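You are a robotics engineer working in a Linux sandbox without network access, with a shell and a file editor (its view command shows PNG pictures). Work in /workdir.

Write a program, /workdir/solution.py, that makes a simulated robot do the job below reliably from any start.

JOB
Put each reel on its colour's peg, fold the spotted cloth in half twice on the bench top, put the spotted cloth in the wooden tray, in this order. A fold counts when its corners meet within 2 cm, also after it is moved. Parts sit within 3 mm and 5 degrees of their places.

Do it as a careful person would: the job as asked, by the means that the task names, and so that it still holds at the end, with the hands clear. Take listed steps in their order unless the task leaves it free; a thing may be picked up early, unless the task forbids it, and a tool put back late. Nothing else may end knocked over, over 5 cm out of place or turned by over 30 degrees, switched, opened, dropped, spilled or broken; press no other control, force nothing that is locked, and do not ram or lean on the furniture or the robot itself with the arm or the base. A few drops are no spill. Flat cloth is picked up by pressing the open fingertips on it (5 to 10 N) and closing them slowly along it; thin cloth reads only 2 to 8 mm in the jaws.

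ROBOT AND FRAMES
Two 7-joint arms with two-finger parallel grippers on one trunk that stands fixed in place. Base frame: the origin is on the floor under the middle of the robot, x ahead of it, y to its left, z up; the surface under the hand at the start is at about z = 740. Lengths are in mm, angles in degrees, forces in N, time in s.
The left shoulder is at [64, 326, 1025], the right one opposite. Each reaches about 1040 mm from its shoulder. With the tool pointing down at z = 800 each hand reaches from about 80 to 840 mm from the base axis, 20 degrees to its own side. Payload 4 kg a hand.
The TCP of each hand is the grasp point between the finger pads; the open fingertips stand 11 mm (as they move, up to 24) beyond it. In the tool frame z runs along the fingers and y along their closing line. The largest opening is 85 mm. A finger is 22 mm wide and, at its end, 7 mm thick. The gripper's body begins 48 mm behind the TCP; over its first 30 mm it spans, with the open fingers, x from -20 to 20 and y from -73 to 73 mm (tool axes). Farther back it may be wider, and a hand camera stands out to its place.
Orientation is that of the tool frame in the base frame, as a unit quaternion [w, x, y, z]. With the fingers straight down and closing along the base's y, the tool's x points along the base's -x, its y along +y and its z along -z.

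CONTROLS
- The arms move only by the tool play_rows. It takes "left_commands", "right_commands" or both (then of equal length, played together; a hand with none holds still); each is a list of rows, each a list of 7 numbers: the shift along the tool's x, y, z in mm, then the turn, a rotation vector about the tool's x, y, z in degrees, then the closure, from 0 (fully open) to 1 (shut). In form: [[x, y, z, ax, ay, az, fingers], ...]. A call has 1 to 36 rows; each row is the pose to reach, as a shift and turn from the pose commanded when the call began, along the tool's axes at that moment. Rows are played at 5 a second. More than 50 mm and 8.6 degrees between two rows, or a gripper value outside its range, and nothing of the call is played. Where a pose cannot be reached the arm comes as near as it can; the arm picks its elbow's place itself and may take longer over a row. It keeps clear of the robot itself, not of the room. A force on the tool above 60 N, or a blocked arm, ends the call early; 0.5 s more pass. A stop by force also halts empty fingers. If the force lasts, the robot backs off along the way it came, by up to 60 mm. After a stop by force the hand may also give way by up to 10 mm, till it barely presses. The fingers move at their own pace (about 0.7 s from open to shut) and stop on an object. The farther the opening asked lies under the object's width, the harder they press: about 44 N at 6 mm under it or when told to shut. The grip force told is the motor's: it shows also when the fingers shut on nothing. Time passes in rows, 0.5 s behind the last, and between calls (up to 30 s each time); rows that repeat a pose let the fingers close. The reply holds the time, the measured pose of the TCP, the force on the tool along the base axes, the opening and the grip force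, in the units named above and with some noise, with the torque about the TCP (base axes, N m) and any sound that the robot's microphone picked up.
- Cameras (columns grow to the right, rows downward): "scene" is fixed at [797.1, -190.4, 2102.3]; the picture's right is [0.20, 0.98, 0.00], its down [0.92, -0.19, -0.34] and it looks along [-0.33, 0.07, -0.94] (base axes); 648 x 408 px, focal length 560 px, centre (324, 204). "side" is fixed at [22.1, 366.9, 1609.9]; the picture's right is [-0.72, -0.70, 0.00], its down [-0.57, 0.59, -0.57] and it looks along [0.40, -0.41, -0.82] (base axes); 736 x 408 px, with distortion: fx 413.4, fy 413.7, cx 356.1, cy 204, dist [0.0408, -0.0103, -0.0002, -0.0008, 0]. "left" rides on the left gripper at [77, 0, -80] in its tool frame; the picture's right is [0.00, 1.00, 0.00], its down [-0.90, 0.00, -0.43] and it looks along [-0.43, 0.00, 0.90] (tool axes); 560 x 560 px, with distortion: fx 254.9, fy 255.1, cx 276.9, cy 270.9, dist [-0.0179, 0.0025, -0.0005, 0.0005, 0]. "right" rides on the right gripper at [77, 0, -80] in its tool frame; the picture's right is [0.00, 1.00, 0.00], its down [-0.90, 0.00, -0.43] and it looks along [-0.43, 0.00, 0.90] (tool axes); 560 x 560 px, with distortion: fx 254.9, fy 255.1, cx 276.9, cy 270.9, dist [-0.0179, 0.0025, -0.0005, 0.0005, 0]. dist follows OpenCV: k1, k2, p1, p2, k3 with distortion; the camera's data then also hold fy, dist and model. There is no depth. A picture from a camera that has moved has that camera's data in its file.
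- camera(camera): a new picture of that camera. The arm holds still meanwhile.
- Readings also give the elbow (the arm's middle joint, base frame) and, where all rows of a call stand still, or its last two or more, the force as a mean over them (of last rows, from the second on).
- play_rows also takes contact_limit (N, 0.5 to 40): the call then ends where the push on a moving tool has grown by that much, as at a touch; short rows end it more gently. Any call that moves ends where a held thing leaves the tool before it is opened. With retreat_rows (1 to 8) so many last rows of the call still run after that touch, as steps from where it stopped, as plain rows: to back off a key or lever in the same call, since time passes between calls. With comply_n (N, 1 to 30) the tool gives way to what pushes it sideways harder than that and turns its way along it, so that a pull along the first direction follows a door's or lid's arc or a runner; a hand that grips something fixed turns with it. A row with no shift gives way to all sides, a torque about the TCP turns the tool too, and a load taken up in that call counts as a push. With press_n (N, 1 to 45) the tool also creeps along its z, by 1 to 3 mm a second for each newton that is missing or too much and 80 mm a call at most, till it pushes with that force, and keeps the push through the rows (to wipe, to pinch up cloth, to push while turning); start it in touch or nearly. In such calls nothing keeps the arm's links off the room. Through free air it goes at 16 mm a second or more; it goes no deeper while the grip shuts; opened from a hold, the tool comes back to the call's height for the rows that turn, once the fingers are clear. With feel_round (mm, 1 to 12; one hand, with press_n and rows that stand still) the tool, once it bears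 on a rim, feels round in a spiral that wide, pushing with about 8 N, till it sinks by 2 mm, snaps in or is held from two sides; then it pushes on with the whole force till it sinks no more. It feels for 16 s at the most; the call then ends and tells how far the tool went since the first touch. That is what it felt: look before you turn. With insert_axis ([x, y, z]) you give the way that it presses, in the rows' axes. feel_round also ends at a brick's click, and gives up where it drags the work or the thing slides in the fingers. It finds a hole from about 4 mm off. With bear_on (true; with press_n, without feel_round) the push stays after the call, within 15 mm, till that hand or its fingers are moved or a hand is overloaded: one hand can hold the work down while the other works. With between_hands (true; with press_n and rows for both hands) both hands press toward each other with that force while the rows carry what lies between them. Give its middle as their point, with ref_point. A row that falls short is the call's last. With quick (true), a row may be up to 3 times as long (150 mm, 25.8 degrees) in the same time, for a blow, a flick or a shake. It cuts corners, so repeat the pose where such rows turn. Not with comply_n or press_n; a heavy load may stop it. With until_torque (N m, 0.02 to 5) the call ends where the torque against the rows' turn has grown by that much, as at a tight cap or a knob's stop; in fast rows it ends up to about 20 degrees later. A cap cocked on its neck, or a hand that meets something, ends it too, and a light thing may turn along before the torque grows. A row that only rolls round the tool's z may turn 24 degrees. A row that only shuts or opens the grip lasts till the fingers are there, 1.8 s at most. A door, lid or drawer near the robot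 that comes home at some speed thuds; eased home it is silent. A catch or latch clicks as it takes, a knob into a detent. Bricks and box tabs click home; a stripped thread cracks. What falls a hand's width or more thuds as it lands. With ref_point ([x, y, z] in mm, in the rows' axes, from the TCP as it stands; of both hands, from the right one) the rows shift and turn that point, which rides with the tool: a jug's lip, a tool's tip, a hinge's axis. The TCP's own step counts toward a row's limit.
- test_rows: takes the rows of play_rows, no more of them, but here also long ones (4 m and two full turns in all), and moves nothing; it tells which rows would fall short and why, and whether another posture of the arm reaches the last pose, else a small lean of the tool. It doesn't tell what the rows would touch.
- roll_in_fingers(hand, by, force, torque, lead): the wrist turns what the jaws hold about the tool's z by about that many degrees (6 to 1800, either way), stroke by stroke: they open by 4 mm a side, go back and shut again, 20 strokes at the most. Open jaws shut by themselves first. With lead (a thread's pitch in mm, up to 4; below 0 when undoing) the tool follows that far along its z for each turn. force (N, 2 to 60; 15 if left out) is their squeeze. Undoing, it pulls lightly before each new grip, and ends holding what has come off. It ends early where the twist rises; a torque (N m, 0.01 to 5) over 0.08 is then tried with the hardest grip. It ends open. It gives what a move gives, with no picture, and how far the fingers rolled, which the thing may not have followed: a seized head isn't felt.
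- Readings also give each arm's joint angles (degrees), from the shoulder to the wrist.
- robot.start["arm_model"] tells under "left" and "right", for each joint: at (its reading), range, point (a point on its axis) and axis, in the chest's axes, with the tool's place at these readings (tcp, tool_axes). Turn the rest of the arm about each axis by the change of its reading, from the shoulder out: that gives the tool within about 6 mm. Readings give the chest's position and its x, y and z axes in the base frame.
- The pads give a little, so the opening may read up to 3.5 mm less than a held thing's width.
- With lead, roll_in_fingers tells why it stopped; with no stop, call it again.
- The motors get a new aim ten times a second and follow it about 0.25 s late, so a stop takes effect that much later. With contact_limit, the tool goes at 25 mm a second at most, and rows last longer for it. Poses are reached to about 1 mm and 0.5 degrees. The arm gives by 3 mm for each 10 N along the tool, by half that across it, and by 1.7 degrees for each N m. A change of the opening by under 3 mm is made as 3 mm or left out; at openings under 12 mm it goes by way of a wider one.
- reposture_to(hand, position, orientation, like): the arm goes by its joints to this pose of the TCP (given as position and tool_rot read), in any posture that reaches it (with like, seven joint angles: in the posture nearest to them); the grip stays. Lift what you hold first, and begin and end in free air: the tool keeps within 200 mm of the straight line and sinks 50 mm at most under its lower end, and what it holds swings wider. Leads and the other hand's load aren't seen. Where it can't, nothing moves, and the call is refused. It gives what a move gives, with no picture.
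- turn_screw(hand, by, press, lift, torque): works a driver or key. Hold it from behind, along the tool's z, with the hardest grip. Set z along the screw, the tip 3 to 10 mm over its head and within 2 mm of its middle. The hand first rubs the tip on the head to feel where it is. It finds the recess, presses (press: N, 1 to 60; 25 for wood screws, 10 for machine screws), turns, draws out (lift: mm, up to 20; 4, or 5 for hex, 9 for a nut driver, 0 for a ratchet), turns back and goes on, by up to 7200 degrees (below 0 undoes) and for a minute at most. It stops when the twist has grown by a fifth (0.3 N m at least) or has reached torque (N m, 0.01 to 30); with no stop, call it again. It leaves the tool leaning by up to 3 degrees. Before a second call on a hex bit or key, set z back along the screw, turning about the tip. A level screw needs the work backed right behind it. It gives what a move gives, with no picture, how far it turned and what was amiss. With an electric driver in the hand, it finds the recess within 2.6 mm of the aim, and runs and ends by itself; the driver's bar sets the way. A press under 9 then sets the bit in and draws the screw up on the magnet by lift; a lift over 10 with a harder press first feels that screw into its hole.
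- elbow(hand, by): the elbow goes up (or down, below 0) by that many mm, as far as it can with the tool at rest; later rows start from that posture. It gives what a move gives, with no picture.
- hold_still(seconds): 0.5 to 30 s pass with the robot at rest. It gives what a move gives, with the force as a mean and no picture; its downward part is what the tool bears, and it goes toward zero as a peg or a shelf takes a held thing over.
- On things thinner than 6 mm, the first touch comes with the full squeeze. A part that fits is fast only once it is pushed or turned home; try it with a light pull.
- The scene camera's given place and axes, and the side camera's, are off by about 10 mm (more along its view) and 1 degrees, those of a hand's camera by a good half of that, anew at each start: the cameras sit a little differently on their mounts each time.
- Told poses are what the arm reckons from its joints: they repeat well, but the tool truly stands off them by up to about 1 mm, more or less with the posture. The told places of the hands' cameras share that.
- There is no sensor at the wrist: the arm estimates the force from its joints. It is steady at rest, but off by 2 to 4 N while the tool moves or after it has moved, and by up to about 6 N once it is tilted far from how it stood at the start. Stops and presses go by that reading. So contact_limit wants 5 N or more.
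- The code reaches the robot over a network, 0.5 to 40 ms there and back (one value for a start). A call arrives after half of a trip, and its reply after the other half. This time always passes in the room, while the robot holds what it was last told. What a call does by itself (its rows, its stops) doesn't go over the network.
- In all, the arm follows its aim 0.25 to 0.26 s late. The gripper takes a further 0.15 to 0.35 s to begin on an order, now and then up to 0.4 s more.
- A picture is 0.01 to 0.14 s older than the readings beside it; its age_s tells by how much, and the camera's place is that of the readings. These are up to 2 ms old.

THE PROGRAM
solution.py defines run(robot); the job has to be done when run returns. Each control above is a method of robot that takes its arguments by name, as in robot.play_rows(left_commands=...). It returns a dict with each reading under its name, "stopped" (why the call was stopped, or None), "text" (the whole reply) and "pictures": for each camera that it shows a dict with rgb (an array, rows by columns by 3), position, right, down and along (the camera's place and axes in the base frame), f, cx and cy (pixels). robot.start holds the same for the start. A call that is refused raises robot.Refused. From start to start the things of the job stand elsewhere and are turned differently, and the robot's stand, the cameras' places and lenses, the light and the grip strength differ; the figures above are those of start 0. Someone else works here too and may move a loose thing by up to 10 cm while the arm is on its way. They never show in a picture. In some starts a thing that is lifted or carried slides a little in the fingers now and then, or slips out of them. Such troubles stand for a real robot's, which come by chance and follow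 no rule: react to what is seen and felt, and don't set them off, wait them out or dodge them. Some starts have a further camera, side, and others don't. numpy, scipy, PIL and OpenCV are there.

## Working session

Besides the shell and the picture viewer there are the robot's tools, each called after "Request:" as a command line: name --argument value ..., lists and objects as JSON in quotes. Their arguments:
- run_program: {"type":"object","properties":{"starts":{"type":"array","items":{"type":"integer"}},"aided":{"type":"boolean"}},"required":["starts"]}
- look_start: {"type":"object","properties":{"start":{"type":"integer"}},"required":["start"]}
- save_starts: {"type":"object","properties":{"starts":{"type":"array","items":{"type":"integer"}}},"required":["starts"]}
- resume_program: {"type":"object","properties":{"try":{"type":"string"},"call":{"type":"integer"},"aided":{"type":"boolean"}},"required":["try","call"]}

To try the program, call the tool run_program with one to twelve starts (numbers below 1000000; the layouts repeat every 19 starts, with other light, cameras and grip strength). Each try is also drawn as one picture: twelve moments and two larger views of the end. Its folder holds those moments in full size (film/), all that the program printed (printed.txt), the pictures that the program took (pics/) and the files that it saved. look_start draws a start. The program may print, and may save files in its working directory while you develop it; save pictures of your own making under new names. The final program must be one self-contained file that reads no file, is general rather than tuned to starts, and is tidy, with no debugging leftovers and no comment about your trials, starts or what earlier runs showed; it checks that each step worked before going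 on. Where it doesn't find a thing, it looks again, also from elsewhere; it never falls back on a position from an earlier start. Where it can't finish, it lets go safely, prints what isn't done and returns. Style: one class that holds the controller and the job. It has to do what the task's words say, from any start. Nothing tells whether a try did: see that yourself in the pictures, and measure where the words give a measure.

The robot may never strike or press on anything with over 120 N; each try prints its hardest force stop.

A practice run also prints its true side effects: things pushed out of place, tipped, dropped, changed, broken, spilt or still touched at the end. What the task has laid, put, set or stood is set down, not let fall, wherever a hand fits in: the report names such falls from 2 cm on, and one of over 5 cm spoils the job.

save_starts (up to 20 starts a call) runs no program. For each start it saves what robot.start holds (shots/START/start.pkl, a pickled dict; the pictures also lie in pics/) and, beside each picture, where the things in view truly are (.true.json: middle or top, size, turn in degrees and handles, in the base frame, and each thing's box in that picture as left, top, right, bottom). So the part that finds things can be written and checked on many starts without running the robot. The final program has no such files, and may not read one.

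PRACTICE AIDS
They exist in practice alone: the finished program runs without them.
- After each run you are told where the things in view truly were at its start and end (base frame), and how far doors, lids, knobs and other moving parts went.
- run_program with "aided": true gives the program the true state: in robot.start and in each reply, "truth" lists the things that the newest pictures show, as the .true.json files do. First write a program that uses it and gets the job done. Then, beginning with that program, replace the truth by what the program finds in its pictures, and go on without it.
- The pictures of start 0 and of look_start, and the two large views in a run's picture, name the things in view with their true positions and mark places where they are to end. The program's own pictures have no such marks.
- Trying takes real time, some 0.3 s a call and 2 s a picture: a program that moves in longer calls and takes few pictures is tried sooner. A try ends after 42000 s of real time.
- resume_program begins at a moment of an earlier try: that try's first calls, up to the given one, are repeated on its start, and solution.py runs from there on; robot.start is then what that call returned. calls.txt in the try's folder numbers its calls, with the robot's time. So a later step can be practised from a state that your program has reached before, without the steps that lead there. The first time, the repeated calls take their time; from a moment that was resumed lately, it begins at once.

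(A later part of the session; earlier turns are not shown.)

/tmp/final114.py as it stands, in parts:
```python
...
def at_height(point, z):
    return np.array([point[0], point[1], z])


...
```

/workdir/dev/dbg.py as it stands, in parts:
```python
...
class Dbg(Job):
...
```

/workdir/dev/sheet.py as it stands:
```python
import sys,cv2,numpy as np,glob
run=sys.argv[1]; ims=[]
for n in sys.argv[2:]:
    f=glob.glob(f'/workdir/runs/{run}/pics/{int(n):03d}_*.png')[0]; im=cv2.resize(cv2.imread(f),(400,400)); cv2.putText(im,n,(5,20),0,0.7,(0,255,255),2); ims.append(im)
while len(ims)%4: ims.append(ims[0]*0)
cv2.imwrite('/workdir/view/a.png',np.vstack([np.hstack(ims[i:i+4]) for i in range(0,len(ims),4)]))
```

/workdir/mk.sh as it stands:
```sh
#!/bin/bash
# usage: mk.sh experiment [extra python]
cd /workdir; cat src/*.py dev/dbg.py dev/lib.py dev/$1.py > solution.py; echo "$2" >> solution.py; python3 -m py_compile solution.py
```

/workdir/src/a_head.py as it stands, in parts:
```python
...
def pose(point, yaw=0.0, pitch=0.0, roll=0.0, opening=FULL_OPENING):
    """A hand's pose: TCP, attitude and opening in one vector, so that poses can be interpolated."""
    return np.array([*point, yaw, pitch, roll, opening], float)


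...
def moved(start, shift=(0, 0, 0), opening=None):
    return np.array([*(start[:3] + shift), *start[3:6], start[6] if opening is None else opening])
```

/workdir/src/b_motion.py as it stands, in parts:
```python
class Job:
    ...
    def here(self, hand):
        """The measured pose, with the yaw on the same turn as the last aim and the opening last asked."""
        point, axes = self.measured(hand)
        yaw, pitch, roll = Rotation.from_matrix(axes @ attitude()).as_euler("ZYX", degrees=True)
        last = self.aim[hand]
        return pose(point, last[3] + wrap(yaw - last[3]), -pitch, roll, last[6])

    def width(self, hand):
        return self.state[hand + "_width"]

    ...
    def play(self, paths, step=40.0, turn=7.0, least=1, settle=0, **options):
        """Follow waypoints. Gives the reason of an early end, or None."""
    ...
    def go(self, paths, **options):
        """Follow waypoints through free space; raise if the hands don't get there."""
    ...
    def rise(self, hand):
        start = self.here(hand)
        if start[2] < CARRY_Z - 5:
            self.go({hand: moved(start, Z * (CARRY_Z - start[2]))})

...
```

Request:
run_program --starts '[152,153,157,159,161,162,164,165,166,167,169,170]'

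```text
start 152: the program ran to its end; ended at 556 s after 414 calls; force stops 0; side effects: none; picture: runs/119_start152/film.png
truly, at the start (base frame, mm): red waxed thread reel middle [431.0, 271.0, 769.0], turned -25.0 degrees; yellow waxed thread reel middle [553.0, 245.0, 769.0], turned -90.0 degrees; blue waxed thread reel middle [354.0, 322.0, 754.0], turned 174.0 degrees; green waxed thread reel middle [299.0, 238.0, 769.0], turned -101.0 degrees; black waxed thread reel middle [426.0, 216.0, 769.0], turned -104.0 degrees; spotted cloth middle [501.0, -94.0, 741.0], its own corners [[370.0, 112.0, 741.0], [327.0, -248.0, 741.0], [624.0, -292.0, 741.0], [667.0, 68.0, 742.0]], 100% lying open; bench top top [635.0, -155.0, 740.0], turned -90.0 degrees; sewing tray top [391.0, -423.0, 745.0], turned -95.0 degrees; reel board middle [435.0, 200.0, 747.0], turned -90.0 degrees; reel stand middle [435.0, 160.0, 771.0], turned -90.0 degrees; wooden tray middle [391.0, -423.0, 752.0], turned -95.0 degrees
truly, at the end (base frame, mm): red waxed thread reel middle [337.0, 160.0, 783.0], turned -21.0 degrees; yellow waxed thread reel middle [386.0, 160.0, 783.0], turned -90.0 degrees; blue waxed thread reel middle [435.0, 160.0, 783.0], turned 125.0 degrees; green waxed thread reel middle [484.0, 159.0, 783.0], turned -102.0 degrees; black waxed thread reel middle [533.0, 160.0, 783.0], turned -34.0 degrees; spotted cloth middle [386.0, -429.0, 750.0], its own corners [[311.0, -339.0, 749.0], [313.0, -352.0, 752.0], [307.0, -349.0, 746.0], [313.0, -349.0, 748.0]], 28% lying open; bench top top [635.0, -155.0, 740.0], turned -90.0 degrees; sewing tray top [391.0, -423.0, 745.0], turned -95.0 degrees; wooden tray middle [391.0, -423.0, 752.0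], turned -95.0 degrees; reel stand middle [435.0, 160.0, 771.0], turned -90.0 degrees; reel board middle [435.0, 200.0, 747.0], turned -90.0 degrees; teal t-shirt middle [629.0, -646.0, 772.0], its own corners (two of the hem, then the upper outer ends) [[541.0, -654.0, 742.0], [614.0, -641.0, 741.0], [674.0, -744.0, 741.0], [570.0, -570.0, 741.0]], the middle of its top edge [716.0, -669.0, 742.0], 21% lying open
Trying again: the red reel does not go onto its peg.
Done.

start 153: the program ran to its end; ended at 605 s after 435 calls; force stops 0; side effects: none; picture: runs/119_start153/film.png
truly, at the start (base frame, mm): red waxed thread reel middle [313.0, 4.0, 754.0], turned -89.0 degrees; yellow waxed thread reel middle [478.0, 118.0, 769.0], turned -160.0 degrees; blue waxed thread reel middle [329.0, 127.0, 760.0], turned -171.0 degrees; green waxed thread reel middle [424.0, 154.0, 764.0], turned 129.0 degrees; black waxed thread reel middle [534.0, 74.0, 769.0], turned -113.0 degrees; spotted cloth middle [568.0, -244.0, 741.0], its own corners [[479.0, -20.0, 757.0], [367.0, -361.0, 741.0], [650.0, -462.0, 741.0], [761.0, -118.0, 742.0]], 100% lying open; bench top top [685.0, -305.0, 740.0], turned -90.0 degrees; sewing tray top [490.0, -573.0, 745.0], turned -90.0 degrees; reel stand middle [485.0, 10.0, 771.0], turned -90.0 degrees; reel board middle [485.0, 50.0, 747.0], turned -90.0 degrees; wooden tray middle [490.0, -573.0, 752.0], turned -90.0 degrees
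truly, at the end (base frame, mm): red waxed thread reel middle [383.0, 12.0, 783.0], turned -15.0 degrees; yellow waxed thread reel middle [432.0, 12.0, 783.0], turned -161.0 degrees; blue waxed thread reel middle [481.0, 11.0, 783.0], turned -160.0 degrees; green waxed thread reel middle [530.0, 11.0, 783.0], turned 135.0 degrees; black waxed thread reel middle [579.0, 11.0, 783.0], turned -74.0 degrees; spotted cloth middle [488.0, -583.0, 749.0], its own corners [[409.0, -496.0, 749.0], [411.0, -511.0, 752.0], [405.0, -507.0, 746.0], [409.0, -507.0, 748.0]], 28% lying open; bench top top [685.0, -305.0, 740.0], turned -90.0 degrees; sewing tray top [490.0, -573.0, 745.0], turned -90.0 degrees; wooden tray middle [490.0, -573.0, 752.0], turned -90.0 degrees; reel stand middle [481.0, 11.0, 771.0], turned -90.0 degrees; reel board middle [482.0, 51.0, 747.0], turned -90.0 degrees; teal t-shirt middle [679.0, -796.0, 772.0], its own corners (two of the hem, then the upper outer ends) [[591.0, -804.0, 742.0], [664.0, -791.0, 741.0], [724.0, -894.0, 741.0], [620.0, -720.0, 741.0]], the middle of its top edge [766.0, -819.0, 742.0], 21% lying open
Done.

start 157: the program ran to its end; ended at 542 s after 370 calls; force stops 0; side effects: none; picture: runs/119_start157/film.png
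truly, at the start (base frame, mm): red waxed thread reel middle [266.0, 134.0, 769.0], turned -95.0 degrees; yellow waxed thread reel middle [543.0, 94.0, 760.0], turned 155.0 degrees; blue waxed thread reel middle [252.0, 218.0, 755.0], turned -180.0 degrees; green waxed thread reel middle [361.0, 220.0, 754.0], turned -11.0 degrees; black waxed thread reel middle [444.0, 145.0, 769.0], turned -90.0 degrees; spotted cloth middle [450.0, -199.0, 741.0], its own corners [[318.0, 7.0, 741.0], [276.0, -354.0, 741.0], [573.0, -397.0, 741.0], [615.0, -37.0, 742.0]], 100% lying open; bench top top [585.0, -255.0, 740.0], turned -90.0 degrees; sewing tray top [329.0, -539.0, 745.0], turned -91.0 degrees; reel stand middle [385.0, 60.0, 771.0], turned -90.0 degrees; reel board middle [385.0, 100.0, 747.0], turned -90.0 degrees; wooden tray middle [329.0, -539.0, 752.0], turned -91.0 degrees
truly, at the end (base frame, mm): red waxed thread reel middle [286.0, 61.0, 783.0], turned -96.0 degrees; yellow waxed thread reel middle [335.0, 61.0, 783.0], turned 156.0 degrees; blue waxed thread reel middle [384.0, 61.0, 783.0], turned -173.0 degrees; green waxed thread reel middle [433.0, 61.0, 783.0], turned -5.0 degrees; black waxed thread reel middle [482.0, 61.0, 783.0], turned -90.0 degrees; spotted cloth middle [326.0, -538.0, 750.0], its own corners [[247.0, -451.0, 749.0], [250.0, -464.0, 752.0], [241.0, -463.0, 746.0], [248.0, -462.0, 748.0]], 27% lying open; bench top top [585.0, -255.0, 740.0], turned -90.0 degrees; sewing tray top [329.0, -539.0, 745.0], turned -91.0 degrees; wooden tray middle [329.0, -539.0, 752.0], turned -91.0 degrees; reel stand middle [384.0, 61.0, 771.0], turned -90.0 degrees; reel board middle [385.0, 101.0, 747.0], turned -90.0 degrees; teal t-shirt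 middle [579.0, -746.0, 772.0], its own corners (two of the hem, then the upper outer ends) [[492.0, -753.0, 742.0], [564.0, -741.0, 741.0], [624.0, -844.0, 741.0], [520.0, -670.0, 741.0]], the middle of its top edge [666.0, -769.0, 742.0], 21% lying open
Done.

start 159: the program ran to its end; ended at 607 s after 456 calls; force stops 0; side effects: none; picture: runs/119_start159/film.png
truly, at the start (base frame, mm): red waxed thread reel middle [440.0, 265.0, 754.0], turned -6.0 degrees; yellow waxed thread reel middle [528.0, 189.0, 769.0], turned -165.0 degrees; blue waxed thread reel middle [279.0, 239.0, 760.0], turned 156.0 degrees; green waxed thread reel middle [380.0, 263.0, 754.0], turned 176.0 degrees; black waxed thread reel middle [426.0, 162.0, 769.0], turned 82.0 degrees; spotted cloth middle [489.0, -204.0, 744.0], its own corners [[398.0, 21.0, 741.0], [292.0, -326.0, 742.0], [571.0, -411.0, 746.0], [681.0, -77.0, 742.0]], 100% lying open; bench top top [635.0, -205.0, 740.0], turned -90.0 degrees; sewing tray top [470.0, -455.0, 745.0], turned -87.0 degrees; reel stand middle [435.0, 110.0, 771.0], turned -90.0 degrees; reel board middle [435.0, 150.0, 747.0], turned -90.0 degrees
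truly, at the end (base frame, mm): red waxed thread reel middle [337.0, 111.0, 783.0], turned -54.0 degrees; yellow waxed thread reel middle [386.0, 111.0, 783.0], turned -165.0 degrees; blue waxed thread reel middle [435.0, 111.0, 783.0], turned 156.0 degrees; green waxed thread reel middle [484.0, 110.0, 783.0], turned 127.0 degrees; black waxed thread reel middle [533.0, 110.0, 783.0], turned 143.0 degrees; spotted cloth middle [468.0, -463.0, 749.0], its own corners [[386.0, -379.0, 749.0], [389.0, -393.0, 752.0], [382.0, -389.0, 746.0], [387.0, -390.0, 748.0]], 27% lying open; bench top top [635.0, -205.0, 740.0], turned -90.0 degrees; sewing tray top [470.0, -455.0, 745.0], turned -87.0 degrees; wooden tray middle [470.0, -455.0, 752.0], turned -87.0 degrees; reel stand middle [435.0, 110.0, 771.0], turned -90.0 degrees; reel board middle [435.0, 150.0, 747.0], turned -90.0 degrees; teal t-shirt middle [629.0, -696.0, 772.0], its own corners (two of the hem, then the upper outer ends) [[542.0, -703.0, 742.0], [614.0, -691.0, 741.0], [674.0, -794.0, 741.0], [570.0, -620.0, 741.0]], the middle of its top edge [716.0, -719.0, 742.0], 21% lying open
Trying again: the green reel does not go onto its peg.
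Done.

start 161: the program ran to its end; ended at 469 s after 357 calls; force stops 0; side effects: none; picture: runs/119_start161/film.png
truly, at the start (base frame, mm): red waxed thread reel middle [490.0, 263.0, 769.0], turned 51.0 degrees; yellow waxed thread reel middle [606.0, 226.0, 769.0], turned -14.0 degrees; blue waxed thread reel middle [352.0, 268.0, 769.0], turned 127.0 degrees; green waxed thread reel middle [426.0, 245.0, 769.0], turned -90.0 degrees; black waxed thread reel middle [544.0, 245.0, 769.0], turned -90.0 degrees; spotted cloth middle [543.0, -103.0, 742.0], its own corners [[418.0, 106.0, 741.0], [366.0, -253.0, 741.0], [648.0, -301.0, 753.0], [713.0, 54.0, 742.0]], 100% lying open; bench top top [685.0, -155.0, 740.0], turned -90.0 degrees; sewing tray top [520.0, -401.0, 745.0], turned -80.0 degrees; reel stand middle [485.0, 160.0, 771.0], turned -90.0 degrees; reel board middle [485.0, 200.0, 747.0], turned -90.0 degrees; wooden tray middle [520.0, -401.0, 752.0], turned -80.0 degrees
truly, at the end (base frame, mm): red waxed thread reel middle [385.0, 162.0, 783.0], turned 47.0 degrees; yellow waxed thread reel middle [434.0, 162.0, 783.0], turned -5.0 degrees; blue waxed thread reel middle [483.0, 161.0, 783.0], turned 128.0 degrees; green waxed thread reel middle [532.0, 161.0, 783.0], turned -2.0 degrees; black waxed thread reel middle [581.0, 160.0, 783.0], turned -91.0 degrees; spotted cloth middle [518.0, -403.0, 750.0], its own corners [[422.0, -334.0, 749.0], [430.0, -343.0, 752.0], [422.0, -344.0, 746.0], [430.0, -341.0, 747.0]], 28% lying open; bench top top [685.0, -155.0, 740.0], turned -90.0 degrees; sewing tray top [520.0, -401.0, 745.0], turned -80.0 degrees; wooden tray middle [520.0, -401.0, 752.0], turned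 -80.0 degrees; reel stand middle [483.0, 161.0, 771.0], turned -90.0 degrees; reel board middle [483.0, 200.0, 747.0], turned -90.0 degrees; teal t-shirt middle [679.0, -646.0, 772.0], its own corners (two of the hem, then the upper outer ends) [[591.0, -654.0, 742.0], [664.0, -641.0, 741.0], [724.0, -744.0, 741.0], [620.0, -570.0, 741.0]], the middle of its top edge [766.0, -669.0, 742.0], 21% lying open
Done.

start 162: the program ran to its end; ended at 593 s after 398 calls; force stops 0; side effects: none; picture: runs/119_start162/film.png
truly, at the start (base frame, mm): red waxed thread reel middle [391.0, 276.0, 754.0], turned -5.0 degrees; yellow waxed thread reel middle [325.0, 230.0, 769.0], turned -177.0 degrees; blue waxed thread reel middle [235.0, 246.0, 760.0], turned 47.0 degrees; green waxed thread reel middle [544.0, 140.0, 760.0], turned -27.0 degrees; black waxed thread reel middle [471.0, 189.0, 769.0], turned -109.0 degrees; spotted cloth middle [441.0, -107.0, 741.0], its own corners [[332.0, 105.0, 754.0], [253.0, -240.0, 741.0], [543.0, -316.0, 741.0], [621.0, 38.0, 742.0]], 100% lying open; bench top top [585.0, -205.0, 740.0], turned -90.0 degrees; sewing tray top [332.0, -463.0, 745.0], turned -89.0 degrees; reel stand middle [384.0, 134.0, 769.0], turned 91.0 degrees; reel board middle [385.0, 150.0, 747.0], turned -90.0 degrees
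truly, at the end (base frame, mm): red waxed thread reel middle [285.0, 106.0, 783.0], turned 6.0 degrees; yellow waxed thread reel middle [334.0, 106.0, 783.0], turned -176.0 degrees; blue waxed thread reel middle [383.0, 106.0, 783.0], turned 52.0 degrees; green waxed thread reel middle [432.0, 107.0, 783.0], turned -26.0 degrees; black waxed thread reel middle [481.0, 107.0, 783.0], turned -107.0 degrees; spotted cloth middle [334.0, -472.0, 749.0], its own corners [[253.0, -389.0, 749.0], [253.0, -403.0, 752.0], [251.0, -396.0, 746.0], [255.0, -397.0, 748.0]], 27% lying open; bench top top [585.0, -205.0, 740.0], turned -90.0 degrees; sewing tray top [332.0, -463.0, 745.0], turned -89.0 degrees; wooden tray middle [332.0, -463.0, 752.0], turned -89.0 degrees; reel stand middle [383.0, 106.0, 771.0], turned -90.0 degrees; reel board middle [382.0, 146.0, 747.0], turned -90.0 degrees; teal t-shirt middle [579.0, -696.0, 772.0], its own corners (two of the hem, then the upper outer ends) [[491.0, -704.0, 742.0], [564.0, -691.0, 741.0], [624.0, -794.0, 741.0], [520.0, -620.0, 741.0]], the middle of its top edge [666.0, -719.0, 742.0], 21% lying open
Done.

start 164: the program ran to its end; ended at 524 s after 360 calls; force stops 0; side effects: none; picture: runs/119_start164/film.png
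truly, at the start (base frame, mm): red waxed thread reel middle [264.0, 166.0, 769.0], turned 9.0 degrees; yellow waxed thread reel middle [512.0, 160.0, 769.0], turned -104.0 degrees; blue waxed thread reel middle [276.0, 222.0, 769.0], turned 127.0 degrees; green waxed thread reel middle [414.0, 178.0, 769.0], turned 32.0 degrees; black waxed thread reel middle [387.0, 274.0, 754.0], turned -4.0 degrees; spotted cloth middle [454.0, -183.0, 741.0], its own corners [[326.0, 25.0, 741.0], [277.0, -335.0, 741.0], [574.0, -383.0, 741.0], [622.0, -24.0, 742.0]], 100% lying open; bench top top [585.0, -205.0, 740.0], turned -90.0 degrees; sewing tray top [357.0, -503.0, 745.0], turned -88.0 degrees; reel board middle [385.0, 150.0, 747.0], turned -90.0 degrees; reel stand middle [385.0, 110.0, 771.0], turned -90.0 degrees; wooden tray middle [357.0, -503.0, 752.0], turned -88.0 degrees
truly, at the end (base frame, mm): red waxed thread reel middle [287.0, 110.0, 783.0], turned 69.0 degrees; yellow waxed thread reel middle [335.0, 110.0, 783.0], turned -143.0 degrees; blue waxed thread reel middle [385.0, 110.0, 783.0], turned 128.0 degrees; green waxed thread reel middle [434.0, 110.0, 783.0], turned 136.0 degrees; black waxed thread reel middle [483.0, 111.0, 783.0], turned -54.0 degrees; spotted cloth middle [351.0, -503.0, 750.0], its own corners [[270.0, -419.0, 750.0], [275.0, -431.0, 752.0], [258.0, -435.0, 746.0], [271.0, -430.0, 748.0]], 29% lying open; bench top top [585.0, -205.0, 740.0], turned -90.0 degrees; sewing tray top [357.0, -503.0, 745.0], turned -88.0 degrees; wooden tray middle [357.0, -503.0, 752.0], turned -88.0 degrees; reel stand middle [385.0, 110.0, 771.0], turned -90.0 degrees; reel board middle [385.0, 150.0, 747.0], turned -90.0 degrees; teal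 t-shirt middle [579.0, -696.0, 772.0], its own corners (two of the hem, then the upper outer ends) [[491.0, -704.0, 742.0], [564.0, -691.0, 741.0], [624.0, -794.0, 741.0], [520.0, -620.0, 741.0]], the middle of its top edge [666.0, -719.0, 742.0], 21% lying open
Done.

start 165: the program ran to its end; ended at 512 s after 379 calls; force stops 0; side effects: none; picture: runs/119_start165/film.png
truly, at the start (base frame, mm): red waxed thread reel middle [540.0, 95.0, 769.0], turned -34.0 degrees; yellow waxed thread reel middle [603.0, 95.0, 769.0], turned -90.0 degrees; blue waxed thread reel middle [367.0, 95.0, 769.0], turned -90.0 degrees; green waxed thread reel middle [442.0, 128.0, 769.0], turned 178.0 degrees; black waxed thread reel middle [644.0, 41.0, 760.0], turned 107.0 degrees; spotted cloth middle [553.0, -245.0, 741.0], its own corners [[476.0, -17.0, 758.0], [346.0, -352.0, 741.0], [623.0, -467.0, 741.0], [753.0, -130.0, 742.0]], 100% lying open; bench top top [685.0, -305.0, 740.0], turned -90.0 degrees; sewing tray top [441.0, -555.0, 745.0], turned -94.0 degrees; reel stand middle [485.0, 10.0, 771.0], turned -90.0 degrees; reel board middle [485.0, 50.0, 747.0], turned -90.0 degrees; wooden tray middle [441.0, -555.0, 752.0], turned -94.0 degrees
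truly, at the end (base frame, mm): red waxed thread reel middle [385.0, 9.0, 783.0], turned -45.0 degrees; yellow waxed thread reel middle [434.0, 9.0, 783.0], turned -89.0 degrees; blue waxed thread reel middle [483.0, 9.0, 783.0], turned -26.0 degrees; green waxed thread reel middle [532.0, 10.0, 783.0], turned 178.0 degrees; black waxed thread reel middle [581.0, 10.0, 783.0], turned 107.0 degrees; spotted cloth middle [442.0, -562.0, 749.0], its own corners [[371.0, -467.0, 749.0], [372.0, -478.0, 752.0], [371.0, -476.0, 746.0], [375.0, -476.0, 748.0]], 27% lying open; bench top top [685.0, -305.0, 740.0], turned -90.0 degrees; sewing tray top [441.0, -555.0, 745.0], turned -94.0 degrees; wooden tray middle [441.0, -555.0, 752.0], turned -94.0 degrees; reel stand middle [483.0, 9.0, 771.0], turned -90.0 degrees; reel board middle [482.0, 49.0, 747.0], turned -90.0 degrees; teal t-shirt middle [679.0, -796.0, 772.0], its own corners (two of the hem, then the upper outer ends) [[592.0, -803.0, 742.0], [664.0, -791.0, 741.0], [725.0, -894.0, 741.0], [620.0, -720.0, 741.0]], the middle of its top edge [766.0, -819.0, 742.0], 21% lying open
Trying again: the blue reel slipped out of the fingers.
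Done.

start 166: the program ran to its end; ended at 948 s after 846 calls; force stops 0; side effects: reel blue on the floor; picture: runs/119_start166/film.png
truly, at the start (base frame, mm): red waxed thread reel middle [488.0, 164.0, 769.0], turned 33.0 degrees; yellow waxed thread reel middle [603.0, 145.0, 769.0], turned -90.0 degrees; blue waxed thread reel middle [302.0, 131.0, 755.0], turned -88.0 degrees; green waxed thread reel middle [426.0, 145.0, 769.0], turned -90.0 degrees; black waxed thread reel middle [544.0, 145.0, 769.0], turned -90.0 degrees; spotted cloth middle [497.0, -232.0, 742.0], its own corners [[409.0, -6.0, 741.0], [297.0, -350.0, 741.0], [575.0, -438.0, 752.0], [691.0, -107.0, 742.0]], 100% lying open; bench top top [685.0, -255.0, 740.0], turned -90.0 degrees; sewing tray top [494.0, -515.0, 745.0], turned -84.0 degrees; reel stand middle [485.0, 60.0, 771.0], turned -90.0 degrees; reel board middle [485.0, 100.0, 747.0], turned -90.0 degrees; wooden tray middle [494.0, -515.0, 752.0], turned -84.0 degrees
truly, at the end (base frame, mm): red waxed thread reel middle [385.0, 61.0, 783.0], turned 102.0 degrees; yellow waxed thread reel middle [434.0, 61.0, 783.0], turned -90.0 degrees; blue waxed thread reel middle [172.0, 209.0, 20.0], turned -99.0 degrees; green waxed thread reel middle [532.0, 60.0, 783.0], turned -91.0 degrees; black waxed thread reel middle [581.0, 60.0, 783.0], turned -90.0 degrees; spotted cloth middle [497.0, -232.0, 742.0], its own corners [[409.0, -6.0, 741.0], [297.0, -350.0, 741.0], [575.0, -438.0, 752.0], [691.0, -107.0, 742.0]], 100% lying open; bench top top [685.0, -255.0, 740.0], turned -90.0 degrees; sewing tray top [494.0, -515.0, 745.0], turned -84.0 degrees; wooden tray middle [494.0, -515.0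, 752.0], turned -84.0 degrees; reel stand middle [483.0, 61.0, 771.0], turned -90.0 degrees; teal t-shirt middle [679.0, -746.0, 772.0], its own corners (two of the hem, then the upper outer ends) [[592.0, -753.0, 742.0], [664.0, -741.0, 741.0], [724.0, -844.0, 741.0], [620.0, -670.0, 741.0]], the middle of its top edge [766.0, -769.0, 742.0], 21% lying open; reel board middle [484.0, 101.0, 747.0], turned -90.0 degrees
Trying again: the blue reel slipped out of the fingers.
Trying again: the blue reel is nowhere to be seen.
Trying again: the blue reel is nowhere to be seen.
Trying again: the blue reel is nowhere to be seen.
Trying again: the blue reel is nowhere to be seen.
Trying again: the blue reel is nowhere to be seen.
Trying again: the blue reel is nowhere to be seen.
Trying again: the blue reel is nowhere to be seen.
Trying again: the blue reel is nowhere to be seen.
Trying again: the blue reel is nowhere to be seen.
Trying again: the blue reel is nowhere to be seen.
Trying again: the blue reel is nowhere to be seen.
Trying again: the blue reel is nowhere to be seen.
Stopped: not all reels are on their pegs. Not done: the reels on their pegs, the cloth folded twice, the cloth in the tray.

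start 167: the program ran to its end; ended at 661 s after 503 calls; force stops 0; side effects: none; picture: runs/119_start167/film.png
truly, at the start (base frame, mm): red waxed thread reel middle [535.0, 245.0, 769.0], turned -90.0 degrees; yellow waxed thread reel middle [579.0, 317.0, 755.0], turned -11.0 degrees; blue waxed thread reel middle [427.0, 211.0, 769.0], turned -176.0 degrees; green waxed thread reel middle [480.0, 211.0, 769.0], turned 164.0 degrees; black waxed thread reel middle [666.0, 222.0, 769.0], turned -171.0 degrees; spotted cloth middle [588.0, -108.0, 741.0], its own corners [[496.0, 115.0, 751.0], [390.0, -228.0, 741.0], [673.0, -325.0, 741.0], [779.0, 21.0, 742.0]], 100% lying open; bench top top [735.0, -155.0, 740.0], turned -90.0 degrees; sewing tray top [511.0, -425.0, 745.0], turned -93.0 degrees; reel stand middle [535.0, 160.0, 771.0], turned -90.0 degrees; reel board middle [535.0, 200.0, 747.0], turned -90.0 degrees; wooden tray middle [511.0, -425.0, 752.0], turned -93.0 degrees
truly, at the end (base frame, mm): red waxed thread reel middle [437.0, 160.0, 783.0], turned -90.0 degrees; yellow waxed thread reel middle [486.0, 161.0, 783.0], turned -2.0 degrees; blue waxed thread reel middle [535.0, 161.0, 783.0], turned -126.0 degrees; green waxed thread reel middle [584.0, 161.0, 783.0], turned -105.0 degrees; black waxed thread reel middle [634.0, 160.0, 783.0], turned -150.0 degrees; spotted cloth middle [505.0, -424.0, 749.0], its own corners [[427.0, -340.0, 749.0], [432.0, -353.0, 752.0], [418.0, -348.0, 746.0], [423.0, -348.0, 748.0]], 28% lying open; bench top top [735.0, -155.0, 740.0], turned -90.0 degrees; sewing tray top [511.0, -425.0, 745.0], turned -93.0 degrees; wooden tray middle [511.0, -425.0, 752.0],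 turned -93.0 degrees; reel stand middle [535.0, 160.0, 771.0], turned -90.0 degrees; reel board middle [535.0, 200.0, 747.0], turned -90.0 degrees; teal t-shirt middle [729.0, -646.0, 772.0], its own corners (two of the hem, then the upper outer ends) [[641.0, -654.0, 742.0], [714.0, -641.0, 741.0], [774.0, -744.0, 741.0], [670.0, -570.0, 741.0]], the middle of its top edge [816.0, -669.0, 742.0], 21% lying open
Trying again: the black reel does not go onto its peg.
Trying again: the black reel does not go onto its peg.
Done.

start 169: the program ran to its end; ended at 525 s after 383 calls; force stops 0; side effects: none; picture: runs/119_start169/film.png
truly, at the start (base frame, mm): red waxed thread reel middle [691.0, 1.0, 760.0], turned 29.0 degrees; yellow waxed thread reel middle [698.0, 137.0, 754.0], turned 93.0 degrees; blue waxed thread reel middle [401.0, 176.0, 769.0], turned -104.0 degrees; green waxed thread reel middle [451.0, 117.0, 769.0], turned 136.0 degrees; black waxed thread reel middle [468.0, 211.0, 754.0], turned 176.0 degrees; spotted cloth middle [559.0, -215.0, 741.0], its own corners [[484.0, 15.0, 750.0], [351.0, -320.0, 741.0], [628.0, -437.0, 741.0], [759.0, -101.0, 742.0]], 100% lying open; bench top top [735.0, -255.0, 740.0], turned -90.0 degrees; sewing tray top [507.0, -560.0, 745.0], turned -88.0 degrees; reel stand middle [535.0, 60.0, 771.0], turned -90.0 degrees; reel board middle [535.0, 100.0, 747.0], turned -90.0 degrees
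truly, at the end (base frame, mm): red waxed thread reel middle [436.0, 60.0, 783.0], turned 29.0 degrees; yellow waxed thread reel middle [485.0, 60.0, 783.0], turned 55.0 degrees; blue waxed thread reel middle [534.0, 60.0, 783.0], turned -104.0 degrees; green waxed thread reel middle [584.0, 59.0, 783.0], turned -155.0 degrees; black waxed thread reel middle [632.0, 60.0, 783.0], turned 95.0 degrees; spotted cloth middle [505.0, -558.0, 750.0], its own corners [[420.0, -477.0, 749.0], [426.0, -487.0, 752.0], [417.0, -487.0, 746.0], [426.0, -485.0, 747.0]], 27% lying open; bench top top [735.0, -255.0, 740.0], turned -90.0 degrees; sewing tray top [507.0, -560.0, 745.0], turned -88.0 degrees; wooden tray middle [507.0, -560.0, 752.0], turned -88.0 degrees; reel stand middle [535.0, 60.0, 771.0], turned -90.0 degrees; reel board middle [535.0, 100.0, 747.0], turned -90.0 degrees; teal t-shirt middle [729.0, -746.0, 772.0], its own corners (two of the hem, then the upper outer ends) [[641.0, -754.0, 742.0], [714.0, -741.0, 741.0], [774.0, -844.0, 741.0], [670.0, -670.0, 741.0]], the middle of its top edge [816.0, -769.0, 742.0], 21% lying open
Done.

start 170: the program ran to its end; ended at 498 s after 361 calls; force stops 0; side effects: none; picture: runs/119_start170/film.png
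truly, at the start (base frame, mm): red waxed thread reel middle [535.0, 95.0, 769.0], turned -90.0 degrees; yellow waxed thread reel middle [538.0, 173.0, 754.0], turned -1.0 degrees; blue waxed thread reel middle [379.0, 146.0, 760.0], turned 69.0 degrees; green waxed thread reel middle [647.0, 77.0, 769.0], turned -173.0 degrees; black waxed thread reel middle [459.0, 117.0, 769.0], turned -6.0 degrees; spotted cloth middle [526.0, -290.0, 742.0], its own corners [[465.0, -55.0, 741.0], [313.0, -384.0, 740.0], [586.0, -471.0, 795.0], [733.0, -188.0, 742.0]], 100% lying open; bench top top [735.0, -305.0, 740.0], turned -90.0 degrees; sewing tray top [497.0, -576.0, 745.0], turned -95.0 degrees; reel stand middle [535.0, 10.0, 771.0], turned -90.0 degrees; reel board middle [535.0, 50.0, 747.0], turned -90.0 degrees; wooden tray middle [497.0, -576.0, 752.0], turned -95.0 degrees
truly, at the end (base frame, mm): red waxed thread reel middle [436.0, 10.0, 783.0], turned -89.0 degrees; yellow waxed thread reel middle [484.0, 10.0, 783.0], turned 167.0 degrees; blue waxed thread reel middle [533.0, 10.0, 783.0], turned 72.0 degrees; green waxed thread reel middle [582.0, 10.0, 783.0], turned -163.0 degrees; black waxed thread reel middle [632.0, 10.0, 783.0], turned -7.0 degrees; spotted cloth middle [494.0, -577.0, 750.0], its own corners [[421.0, -486.0, 749.0], [423.0, -500.0, 752.0], [414.0, -496.0, 746.0], [420.0, -496.0, 748.0]], 27% lying open; bench top top [735.0, -305.0, 740.0], turned -90.0 degrees; sewing tray top [497.0, -576.0, 745.0], turned -95.0 degrees; wooden tray middle [497.0, -576.0, 752.0], turned -95.0 degrees; reel stand middle [534.0, 10.0, 771.0], turned -90.0 degrees; reel board middle [534.0, 50.0, 747.0], turned -90.0 degrees; teal t-shirt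 middle [729.0, -796.0, 772.0], its own corners (two of the hem, then the upper outer ends) [[642.0, -803.0, 742.0], [714.0, -791.0, 741.0], [775.0, -894.0, 741.0], [670.0, -720.0, 741.0]], the middle of its top edge [816.0, -819.0, 742.0], 21% lying open
Done.
```

```bash
cd /workdir; sed -n 84,200p runs/119_start166/calls.txt | awk '{printf "%s:%s:%s ", $1,$2,substr($4,1,1)}'; echo; ls runs/119_start166/pics | grep png | sed -n 24,42p | tr '\n' ' '
```

```text
84:97.6:p 85:99.0:p 86:99.1:t 87:102.6:p 88:103.5:p 89:103.5:t 90:106.8:p 91:106.8:c 92:106.9:t 93:110.4:p 94:110.4:c 95:110.4:t 96:113.9:p 97:113.9:c 98:117.5:t 99:120.8:p 100:122.0:p 101:122.0:c 102:123.1:p 103:125.3:p 104:126.3:p 105:126.4:t 106:129.3:p 107:130.2:p 108:133.9:p 109:135.2:p 110:136.6:p 111:136.7:t 112:137.4:p 113:138.6:p 114:139.7:p 115:139.7:c 116:140.9:p 117:143.1:p 118:144.0:p 119:144.0:t 120:147.4:p 121:148.3:p 122:149.8:p 123:150.6:p 124:151.5:p 125:152.7:p 126:153.4:p 127:154.3:p 128:155.7:p 129:156.4:p 130:157.3:p 131:158.6:p 132:159.3:p 133:160.2:p 134:163.9:p 135:165.3:p 136:166.4:p 137:166.5:t 138:167.2:p 139:168.5:p 140:169.6:p 141:169.6:c 142:170.8:p 143:173.0:p 144:173.9:p 145:173.9:t 146:176.1:p 147:177.0:p 148:178.4:p 149:179.2:p 150:180.1:p 151:181.4:p 152:182.1:p 153:183.0:p 154:186.8:p 155:188.1:p 156:189.2:p 157:189.3:t 158:190.1:p 159:192.1:p 160:193.2:p 161:193.2:c 162:194.8:p 163:194.8:t 164:198.3:p 165:198.3:c 166:198.3:t 167:201.8:p 168:201.8:c 169:201.9:t 170:205.4:p 171:205.4:c 172:205.9:t 173:210.9:p 174:211.6:p 175:212.7:p 176:212.7:c 177:213.9:p 178:216.2:p 179:217.6:p 180:217.7:t 181:221.4:p 182:222.3:p 183:223.8:p 184:224.5:p 185:225.4:p 186:226.6:p 187:227.3:p 188:228.3:p 189:229.5:p 190:230.2:p 191:231.1:p 192:232.4:p 193:233.1:p 194:234.0:p 195:237.8:p 196:238.9:p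 197:240.0:p 198:240.7:p 199:240.7:t 200:244.4:p 
080_left.png 084_left.png 087_left.png 091_left.png 096_left.png 107_left.png 110_left.png 114_left.png 119_left.png 135_left.png 164_left.png 187_left.png 191_left.png 194_left.png 198_left.png 203_left.png 231_left.png 234_left.png 237_left.png 
```

```bash
cd /workdir; python3 dev/sheet.py 119_start166 107 110 114 187 191 194 198 203; sed -n 200,240p runs/119_start166/calls.txt | awk '{printf "%s:%s:%s ", $1,$2,substr($4,1,1)}'; ls runs/119_start166/pics | grep png | sed -n 40,52p | tr '\n' ' '
```

```text
200:244.4:p 201:244.4:c 202:244.5:t 203:248.0:p 204:248.0:c 205:248.0:t 206:251.5:p 207:251.5:c 208:251.8:t 209:253.7:p 210:253.7:c 211:253.7:t 212:257.2:p 213:257.2:c 214:257.2:t 215:260.8:p 216:260.8:c 217:260.9:t 218:263.8:p 219:263.8:c 220:263.9:t 221:267.4:p 222:267.4:c 223:267.4:t 224:270.9:p 225:270.9:c 226:271.1:t 227:273.6:p 228:273.6:c 229:273.6:t 230:277.1:p 231:277.1:c 232:277.2:t 233:280.7:p 234:280.7:c 235:280.8:t 236:283.4:p 237:283.4:c 238:283.4:t 239:286.9:p 240:286.9:c 231_left.png 234_left.png 237_left.png 241_left.png 244_left.png 247_left.png 250_left.png 254_left.png 257_left.png 260_left.png 263_left.png 266_left.png 270_left.png 
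```

View /workdir/view/a.png

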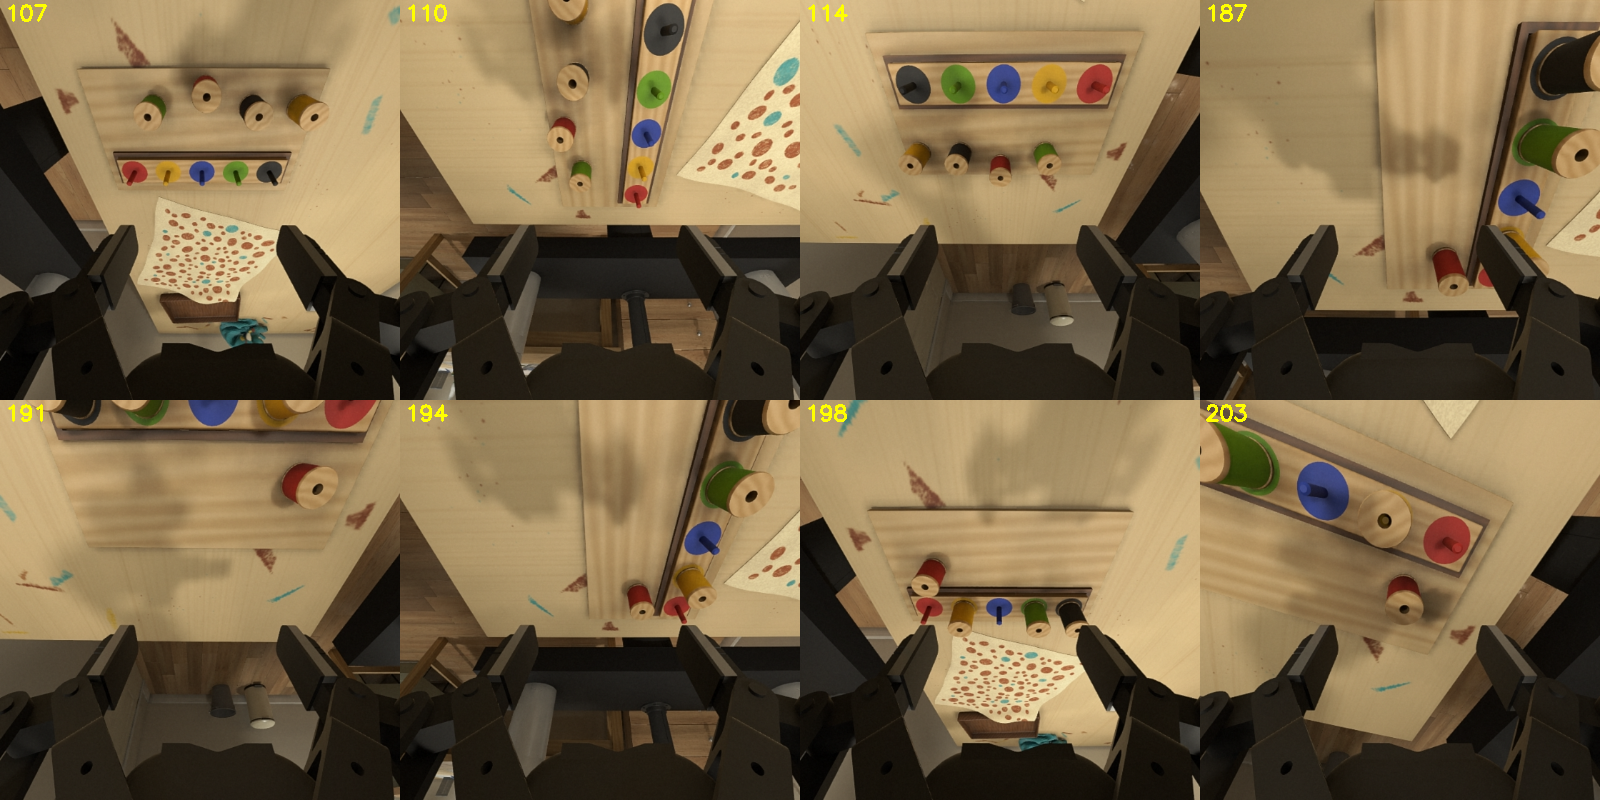

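```bash
cd /workdir; sed -n 76,88p runs/119_start166/calls.txt | awk '{printf "%s:%s:%s ", $1,$2,substr($4,1,1)}'; cp solution.py /tmp/final119.py; cat > solution.py <<'E'
import time
def run(robot):
    print(robot.start['left_position'], robot.start['left_tool_rot'], robot.start['left_width'], robot.start['stopped'])
    for k in range(3):
        r = robot.camera(camera='scene')
        print([(t['centre'], t.get('tilt')) for t in r.get('truth') or [] if 'blue' in t['name']], end=' ')
        time.sleep(0.25)
E
```

```text
76:81.2:t 77:84.7:p 78:84.7:c 79:89.3:t 80:92.6:p 81:93.7:p 82:93.7:c 83:95.4:p 84:97.6:p 85:99.0:p 86:99.1:t 87:102.6:p 88:103.5:p 
```

Request:
resume_program --try "119_start166" --call 87 --aided true

```text
start 166: the program ran to its end; ended at 103 s after 3 calls; force stops 0; side effects: reel blue on the floor; picture: runs/120_start166/film.png
truly, at the start (base frame, mm): red waxed thread reel middle [488.0, 164.0, 769.0], turned 33.0 degrees; yellow waxed thread reel middle [603.0, 145.0, 769.0], turned -90.0 degrees; blue waxed thread reel middle [302.0, 131.0, 755.0], turned -88.0 degrees; green waxed thread reel middle [426.0, 145.0, 769.0], turned -90.0 degrees; black waxed thread reel middle [544.0, 145.0, 769.0], turned -90.0 degrees; spotted cloth middle [497.0, -232.0, 742.0], its own corners [[409.0, -6.0, 741.0], [297.0, -350.0, 741.0], [575.0, -438.0, 752.0], [691.0, -107.0, 742.0]], 100% lying open; bench top top [685.0, -255.0, 740.0], turned -90.0 degrees; sewing tray top [494.0, -515.0, 745.0], turned -84.0 degrees; reel stand middle [485.0, 60.0, 771.0], turned -90.0 degrees; reel board middle [485.0, 100.0, 747.0], turned -90.0 degrees; wooden tray middle [494.0, -515.0, 752.0], turned -84.0 degrees
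truly, at the end (base frame, mm): red waxed thread reel middle [488.0, 164.0, 769.0], turned 33.0 degrees; yellow waxed thread reel middle [603.0, 145.0, 769.0], turned -90.0 degrees; blue waxed thread reel middle [200.0, 235.0, 22.0], turned -73.0 degrees; green waxed thread reel middle [426.0, 145.0, 769.0], turned -90.0 degrees; black waxed thread reel middle [544.0, 145.0, 769.0], turned -90.0 degrees; spotted cloth middle [497.0, -232.0, 742.0], its own corners [[409.0, -6.0, 741.0], [297.0, -350.0, 741.0], [575.0, -438.0, 752.0], [691.0, -107.0, 742.0]], 100% lying open; bench top top [685.0, -255.0, 740.0], turned -90.0 degrees; sewing tray top [494.0, -515.0, 745.0], turned -84.0 degrees; reel board middle [485.0, 100.0, 747.0], turned -90.0 degrees; reel stand middle [485.0, 60.0, 771.0], turned -90.0 degrees; wooden tray middle [494.0, -515.0, 752.0], turned -84.0 degrees; teal t-shirt middle [679.0, -746.0, 772.0], its own corners (two of the hem, then the upper outer ends) [[592.0, -753.0, 742.0], [664.0, -741.0, 741.0], [724.0, -844.0, 741.0], [620.0, -670.0, 741.0]], the middle of its top edge [766.0, -769.0, 742.0], 21% lying open
[319.7, 146.8, 796.2] [0.006, 0.991, 0.094, -0.09] 24.1 stopped in row 5 (left hand): the held thing left the tool; the commanded pose is now the measured one
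[([152.0, 132.0, 76.0], 52)] [([147.0, 198.0, 58.0], 110)] [([203.0, 238.0, 22.0], 99)]
```

```bash
cd /workdir; python3 dev/sheet.py 119_start166 084 087 091 096
```

```text
(no output)
```

View /workdir/view/a.png

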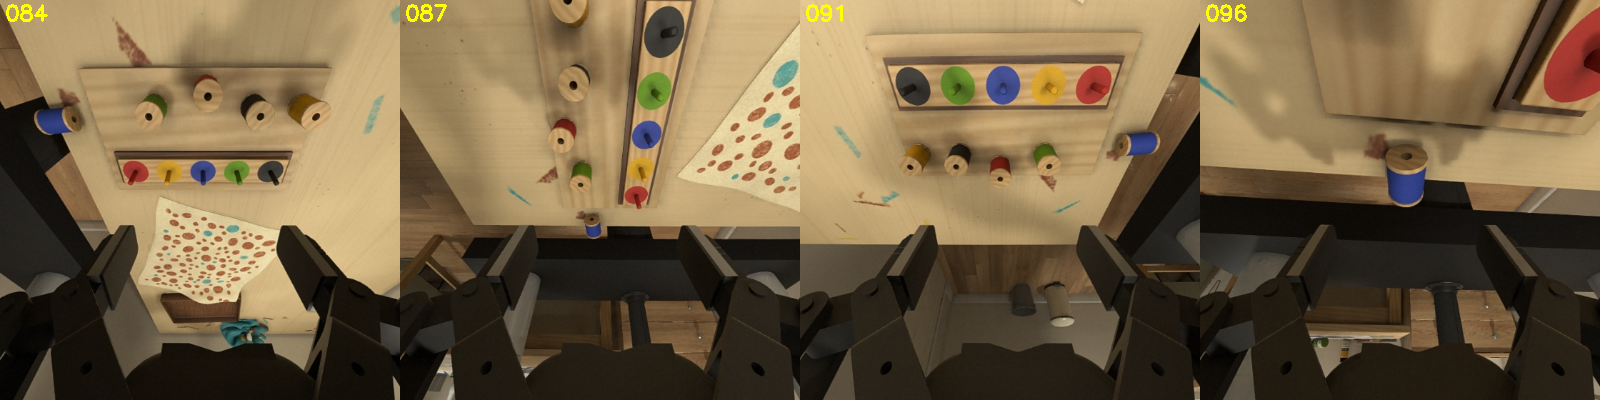

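```bash
cd /workdir; cat > dev/x_sq.py <<'E'
import time
def run(robot):
    s = Dbg(robot); s.aim['left'] = pose([0,0,0], 180, opening=44); g = s.here('left'); print(g)
    s.go({'left': moved(g, opening=OPEN)}, settle=1); print(s.width('left'), s.state['left_grip_force'])
    a = s.here('left'); up = pose(at_height(a, 796), *a[3:])
    stop = s.play({'left': [up, pose([a[0] + 90, a[1] + 90, 796], a[3] + 20, a[4] - 86, 0, OPEN)]}, step=25, settle=1)
    print(stop, s.here('left'), s.width('left'), s.state['left_grip_force'])
    for k in range(4):
        r = robot.camera(camera='scene')
        print([(t['centre'], t.get('tilt')) for t in r.get('truth') or [] if 'blue' in t['name']], end=' ')
        time.sleep(0.25)
E
./mk.sh x_sq "OPEN=27.3"
```

```text
(no output)
```

Request:
resume_program --try "119_start166" --call 84 --aided true

```text
start 166: the program ran to its end; ended at 105 s after 6 calls; force stops 0; side effects: reel blue on the floor; picture: runs/121_start166/film.png
truly, at the start (base frame, mm): red waxed thread reel middle [488.0, 164.0, 769.0], turned 33.0 degrees; yellow waxed thread reel middle [603.0, 145.0, 769.0], turned -90.0 degrees; blue waxed thread reel middle [302.0, 131.0, 755.0], turned -88.0 degrees; green waxed thread reel middle [426.0, 145.0, 769.0], turned -90.0 degrees; black waxed thread reel middle [544.0, 145.0, 769.0], turned -90.0 degrees; spotted cloth middle [497.0, -232.0, 742.0], its own corners [[409.0, -6.0, 741.0], [297.0, -350.0, 741.0], [575.0, -438.0, 752.0], [691.0, -107.0, 742.0]], 100% lying open; bench top top [685.0, -255.0, 740.0], turned -90.0 degrees; sewing tray top [494.0, -515.0, 745.0], turned -84.0 degrees; reel stand middle [485.0, 60.0, 771.0], turned -90.0 degrees; reel board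 middle [485.0, 100.0, 747.0], turned -90.0 degrees; wooden tray middle [494.0, -515.0, 752.0], turned -84.0 degrees
truly, at the end (base frame, mm): red waxed thread reel middle [488.0, 164.0, 769.0], turned 33.0 degrees; yellow waxed thread reel middle [603.0, 145.0, 769.0], turned -90.0 degrees; blue waxed thread reel middle [540.0, 191.0, 15.0], turned 9.0 degrees; green waxed thread reel middle [426.0, 145.0, 769.0], turned -90.0 degrees; black waxed thread reel middle [544.0, 145.0, 769.0], turned -90.0 degrees; spotted cloth middle [497.0, -232.0, 742.0], its own corners [[409.0, -6.0, 741.0], [297.0, -350.0, 741.0], [575.0, -438.0, 752.0], [691.0, -107.0, 742.0]], 100% lying open; bench top top [685.0, -255.0, 740.0], turned -90.0 degrees; sewing tray top [494.0, -515.0, 745.0], turned -84.0 degrees; reel board middle [485.0, 100.0, 747.0], turned -90.0 degrees; reel stand middle [485.0, 60.0, 771.0], turned -90.0 degrees; wooden tray middle [494.0, -515.0, 752.0], turned -84.0 degrees; teal t-shirt middle [679.0, -746.0, 772.0], its own corners (two of the hem, then the upper outer ends) [[592.0, -753.0, 742.0], [664.0, -741.0, 741.0], [724.0, -844.0, 741.0], [620.0, -670.0, 741.0]], the middle of its top edge [766.0, -769.0, 742.0], 21% lying open
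[306.1 131.5 766.8 184.7  24.    0.2  44. ]
28.9 17.9
stopped in row 5 (left hand): the held thing left the tool; the commanded pose is now the measured one [320.6 145.9 795.4 187.7   9.7   0.2  27.3] 27.2 0.0
[([229.0, 208.0, 22.0], 86)] [([360.0, 184.0, 24.0], 105)] [([455.0, 176.0, 15.0], 91)] [([540.0, 191.0, 15.0], 90)]
```

```bash
cd /workdir; cat > dev/x_sq.py <<'E'
import time
def run(robot):
    s = Dbg(robot); s.aim['left'] = pose([0,0,0], 180, opening=44); g = s.here('left'); print(g)
    s.go({'left': moved(g, opening=OPEN)}, settle=1); print(s.width('left'), s.state['left_grip_force'])
    a = s.here('left'); s.rise('left')
    stop = s.play({'left': [pose([533, 110, 852], 160, a[4], 0, OPEN)]}, settle=1)
    print(stop, s.here('left'), s.width('left'), s.state['left_grip_force'])
    for k in range(6):
        r = robot.camera(camera='scene')
        print([(t['centre'], t.get('tilt')) for t in r.get('truth') or [] if 'black' in t['name']], end=' ')
        time.sleep(0.25)
E
./mk.sh x_sq "OPEN=27.3"
```

```text
(no output)
```

Request:
resume_program --try "114_start140" --call 164 --aided true

```text
start 140: the program ran to its end; ended at 214 s after 9 calls; force stops 0; side effects: none; picture: runs/122_start140/film.png
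truly, at the start (base frame, mm): red waxed thread reel middle [440.0, 265.0, 754.0], turned -6.0 degrees; yellow waxed thread reel middle [528.0, 189.0, 769.0], turned -165.0 degrees; blue waxed thread reel middle [279.0, 239.0, 760.0], turned 156.0 degrees; green waxed thread reel middle [381.0, 263.0, 754.0], turned 176.0 degrees; black waxed thread reel middle [426.0, 162.0, 769.0], turned 82.0 degrees; spotted cloth middle [489.0, -204.0, 744.0], its own corners [[398.0, 21.0, 741.0], [292.0, -326.0, 742.0], [571.0, -411.0, 746.0], [681.0, -77.0, 742.0]], 100% lying open; bench top top [635.0, -205.0, 740.0], turned -90.0 degrees; sewing tray top [470.0, -455.0, 745.0], turned -87.0 degrees; reel board middle [435.0, 150.0, 747.0], turned -90.0 degrees; reel stand middle [435.0, 110.0, 771.0], turned -90.0 degrees; wooden tray middle [470.0, -455.0, 752.0], turned -87.0 degrees
truly, at the end (base frame, mm): red waxed thread reel middle [524.0, 323.0, 760.0], turned -55.0 degrees; yellow waxed thread reel middle [386.0, 110.0, 783.0], turned -165.0 degrees; blue waxed thread reel middle [435.0, 110.0, 783.0], turned 155.0 degrees; green waxed thread reel middle [345.0, 274.0, 760.0], turned 125.0 degrees; black waxed thread reel middle [433.0, 158.0, 769.0], turned 88.0 degrees; spotted cloth middle [489.0, -204.0, 744.0], its own corners [[398.0, 21.0, 741.0], [292.0, -326.0, 742.0], [571.0, -411.0, 746.0], [681.0, -77.0, 742.0]], 100% lying open; bench top top [635.0, -205.0, 740.0], turned -90.0 degrees; sewing tray top [470.0, -455.0, 745.0], turned -87.0 degrees; reel stand middle [435.0, 110.0, 771.0], turned -90.0 degrees; reel board middle [435.0, 150.0, 747.0], turned -90.0 degrees; wooden tray middle [470.0, -455.0, 752.0], turned -87.0 degrees; teal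 t-shirt middle [629.0, -696.0, 772.0], its own corners (two of the hem, then the upper outer ends) [[541.0, -704.0, 742.0], [614.0, -691.0, 741.0], [674.0, -794.0, 741.0], [570.0, -620.0, 741.0]], the middle of its top edge [716.0, -719.0, 742.0], 21% lying open
[426.  162.5 784.8 260.1  -0.2  -0.1  44. ]
30.0 17.8
stopped in row 3 (left hand): the held thing left the tool; the commanded pose is now the measured one [446.3 152.4 851.7 240.7  -0.1  -0.1  27.3] 27.2 0.0
[([433.0, 158.0, 769.0], 0)] [([433.0, 158.0, 769.0], 0)] [([433.0, 158.0, 769.0], 0)] [([433.0, 158.0, 769.0], 0)] [([433.0, 158.0, 769.0], 0)] [([433.0, 158.0, 769.0], 0)]
```

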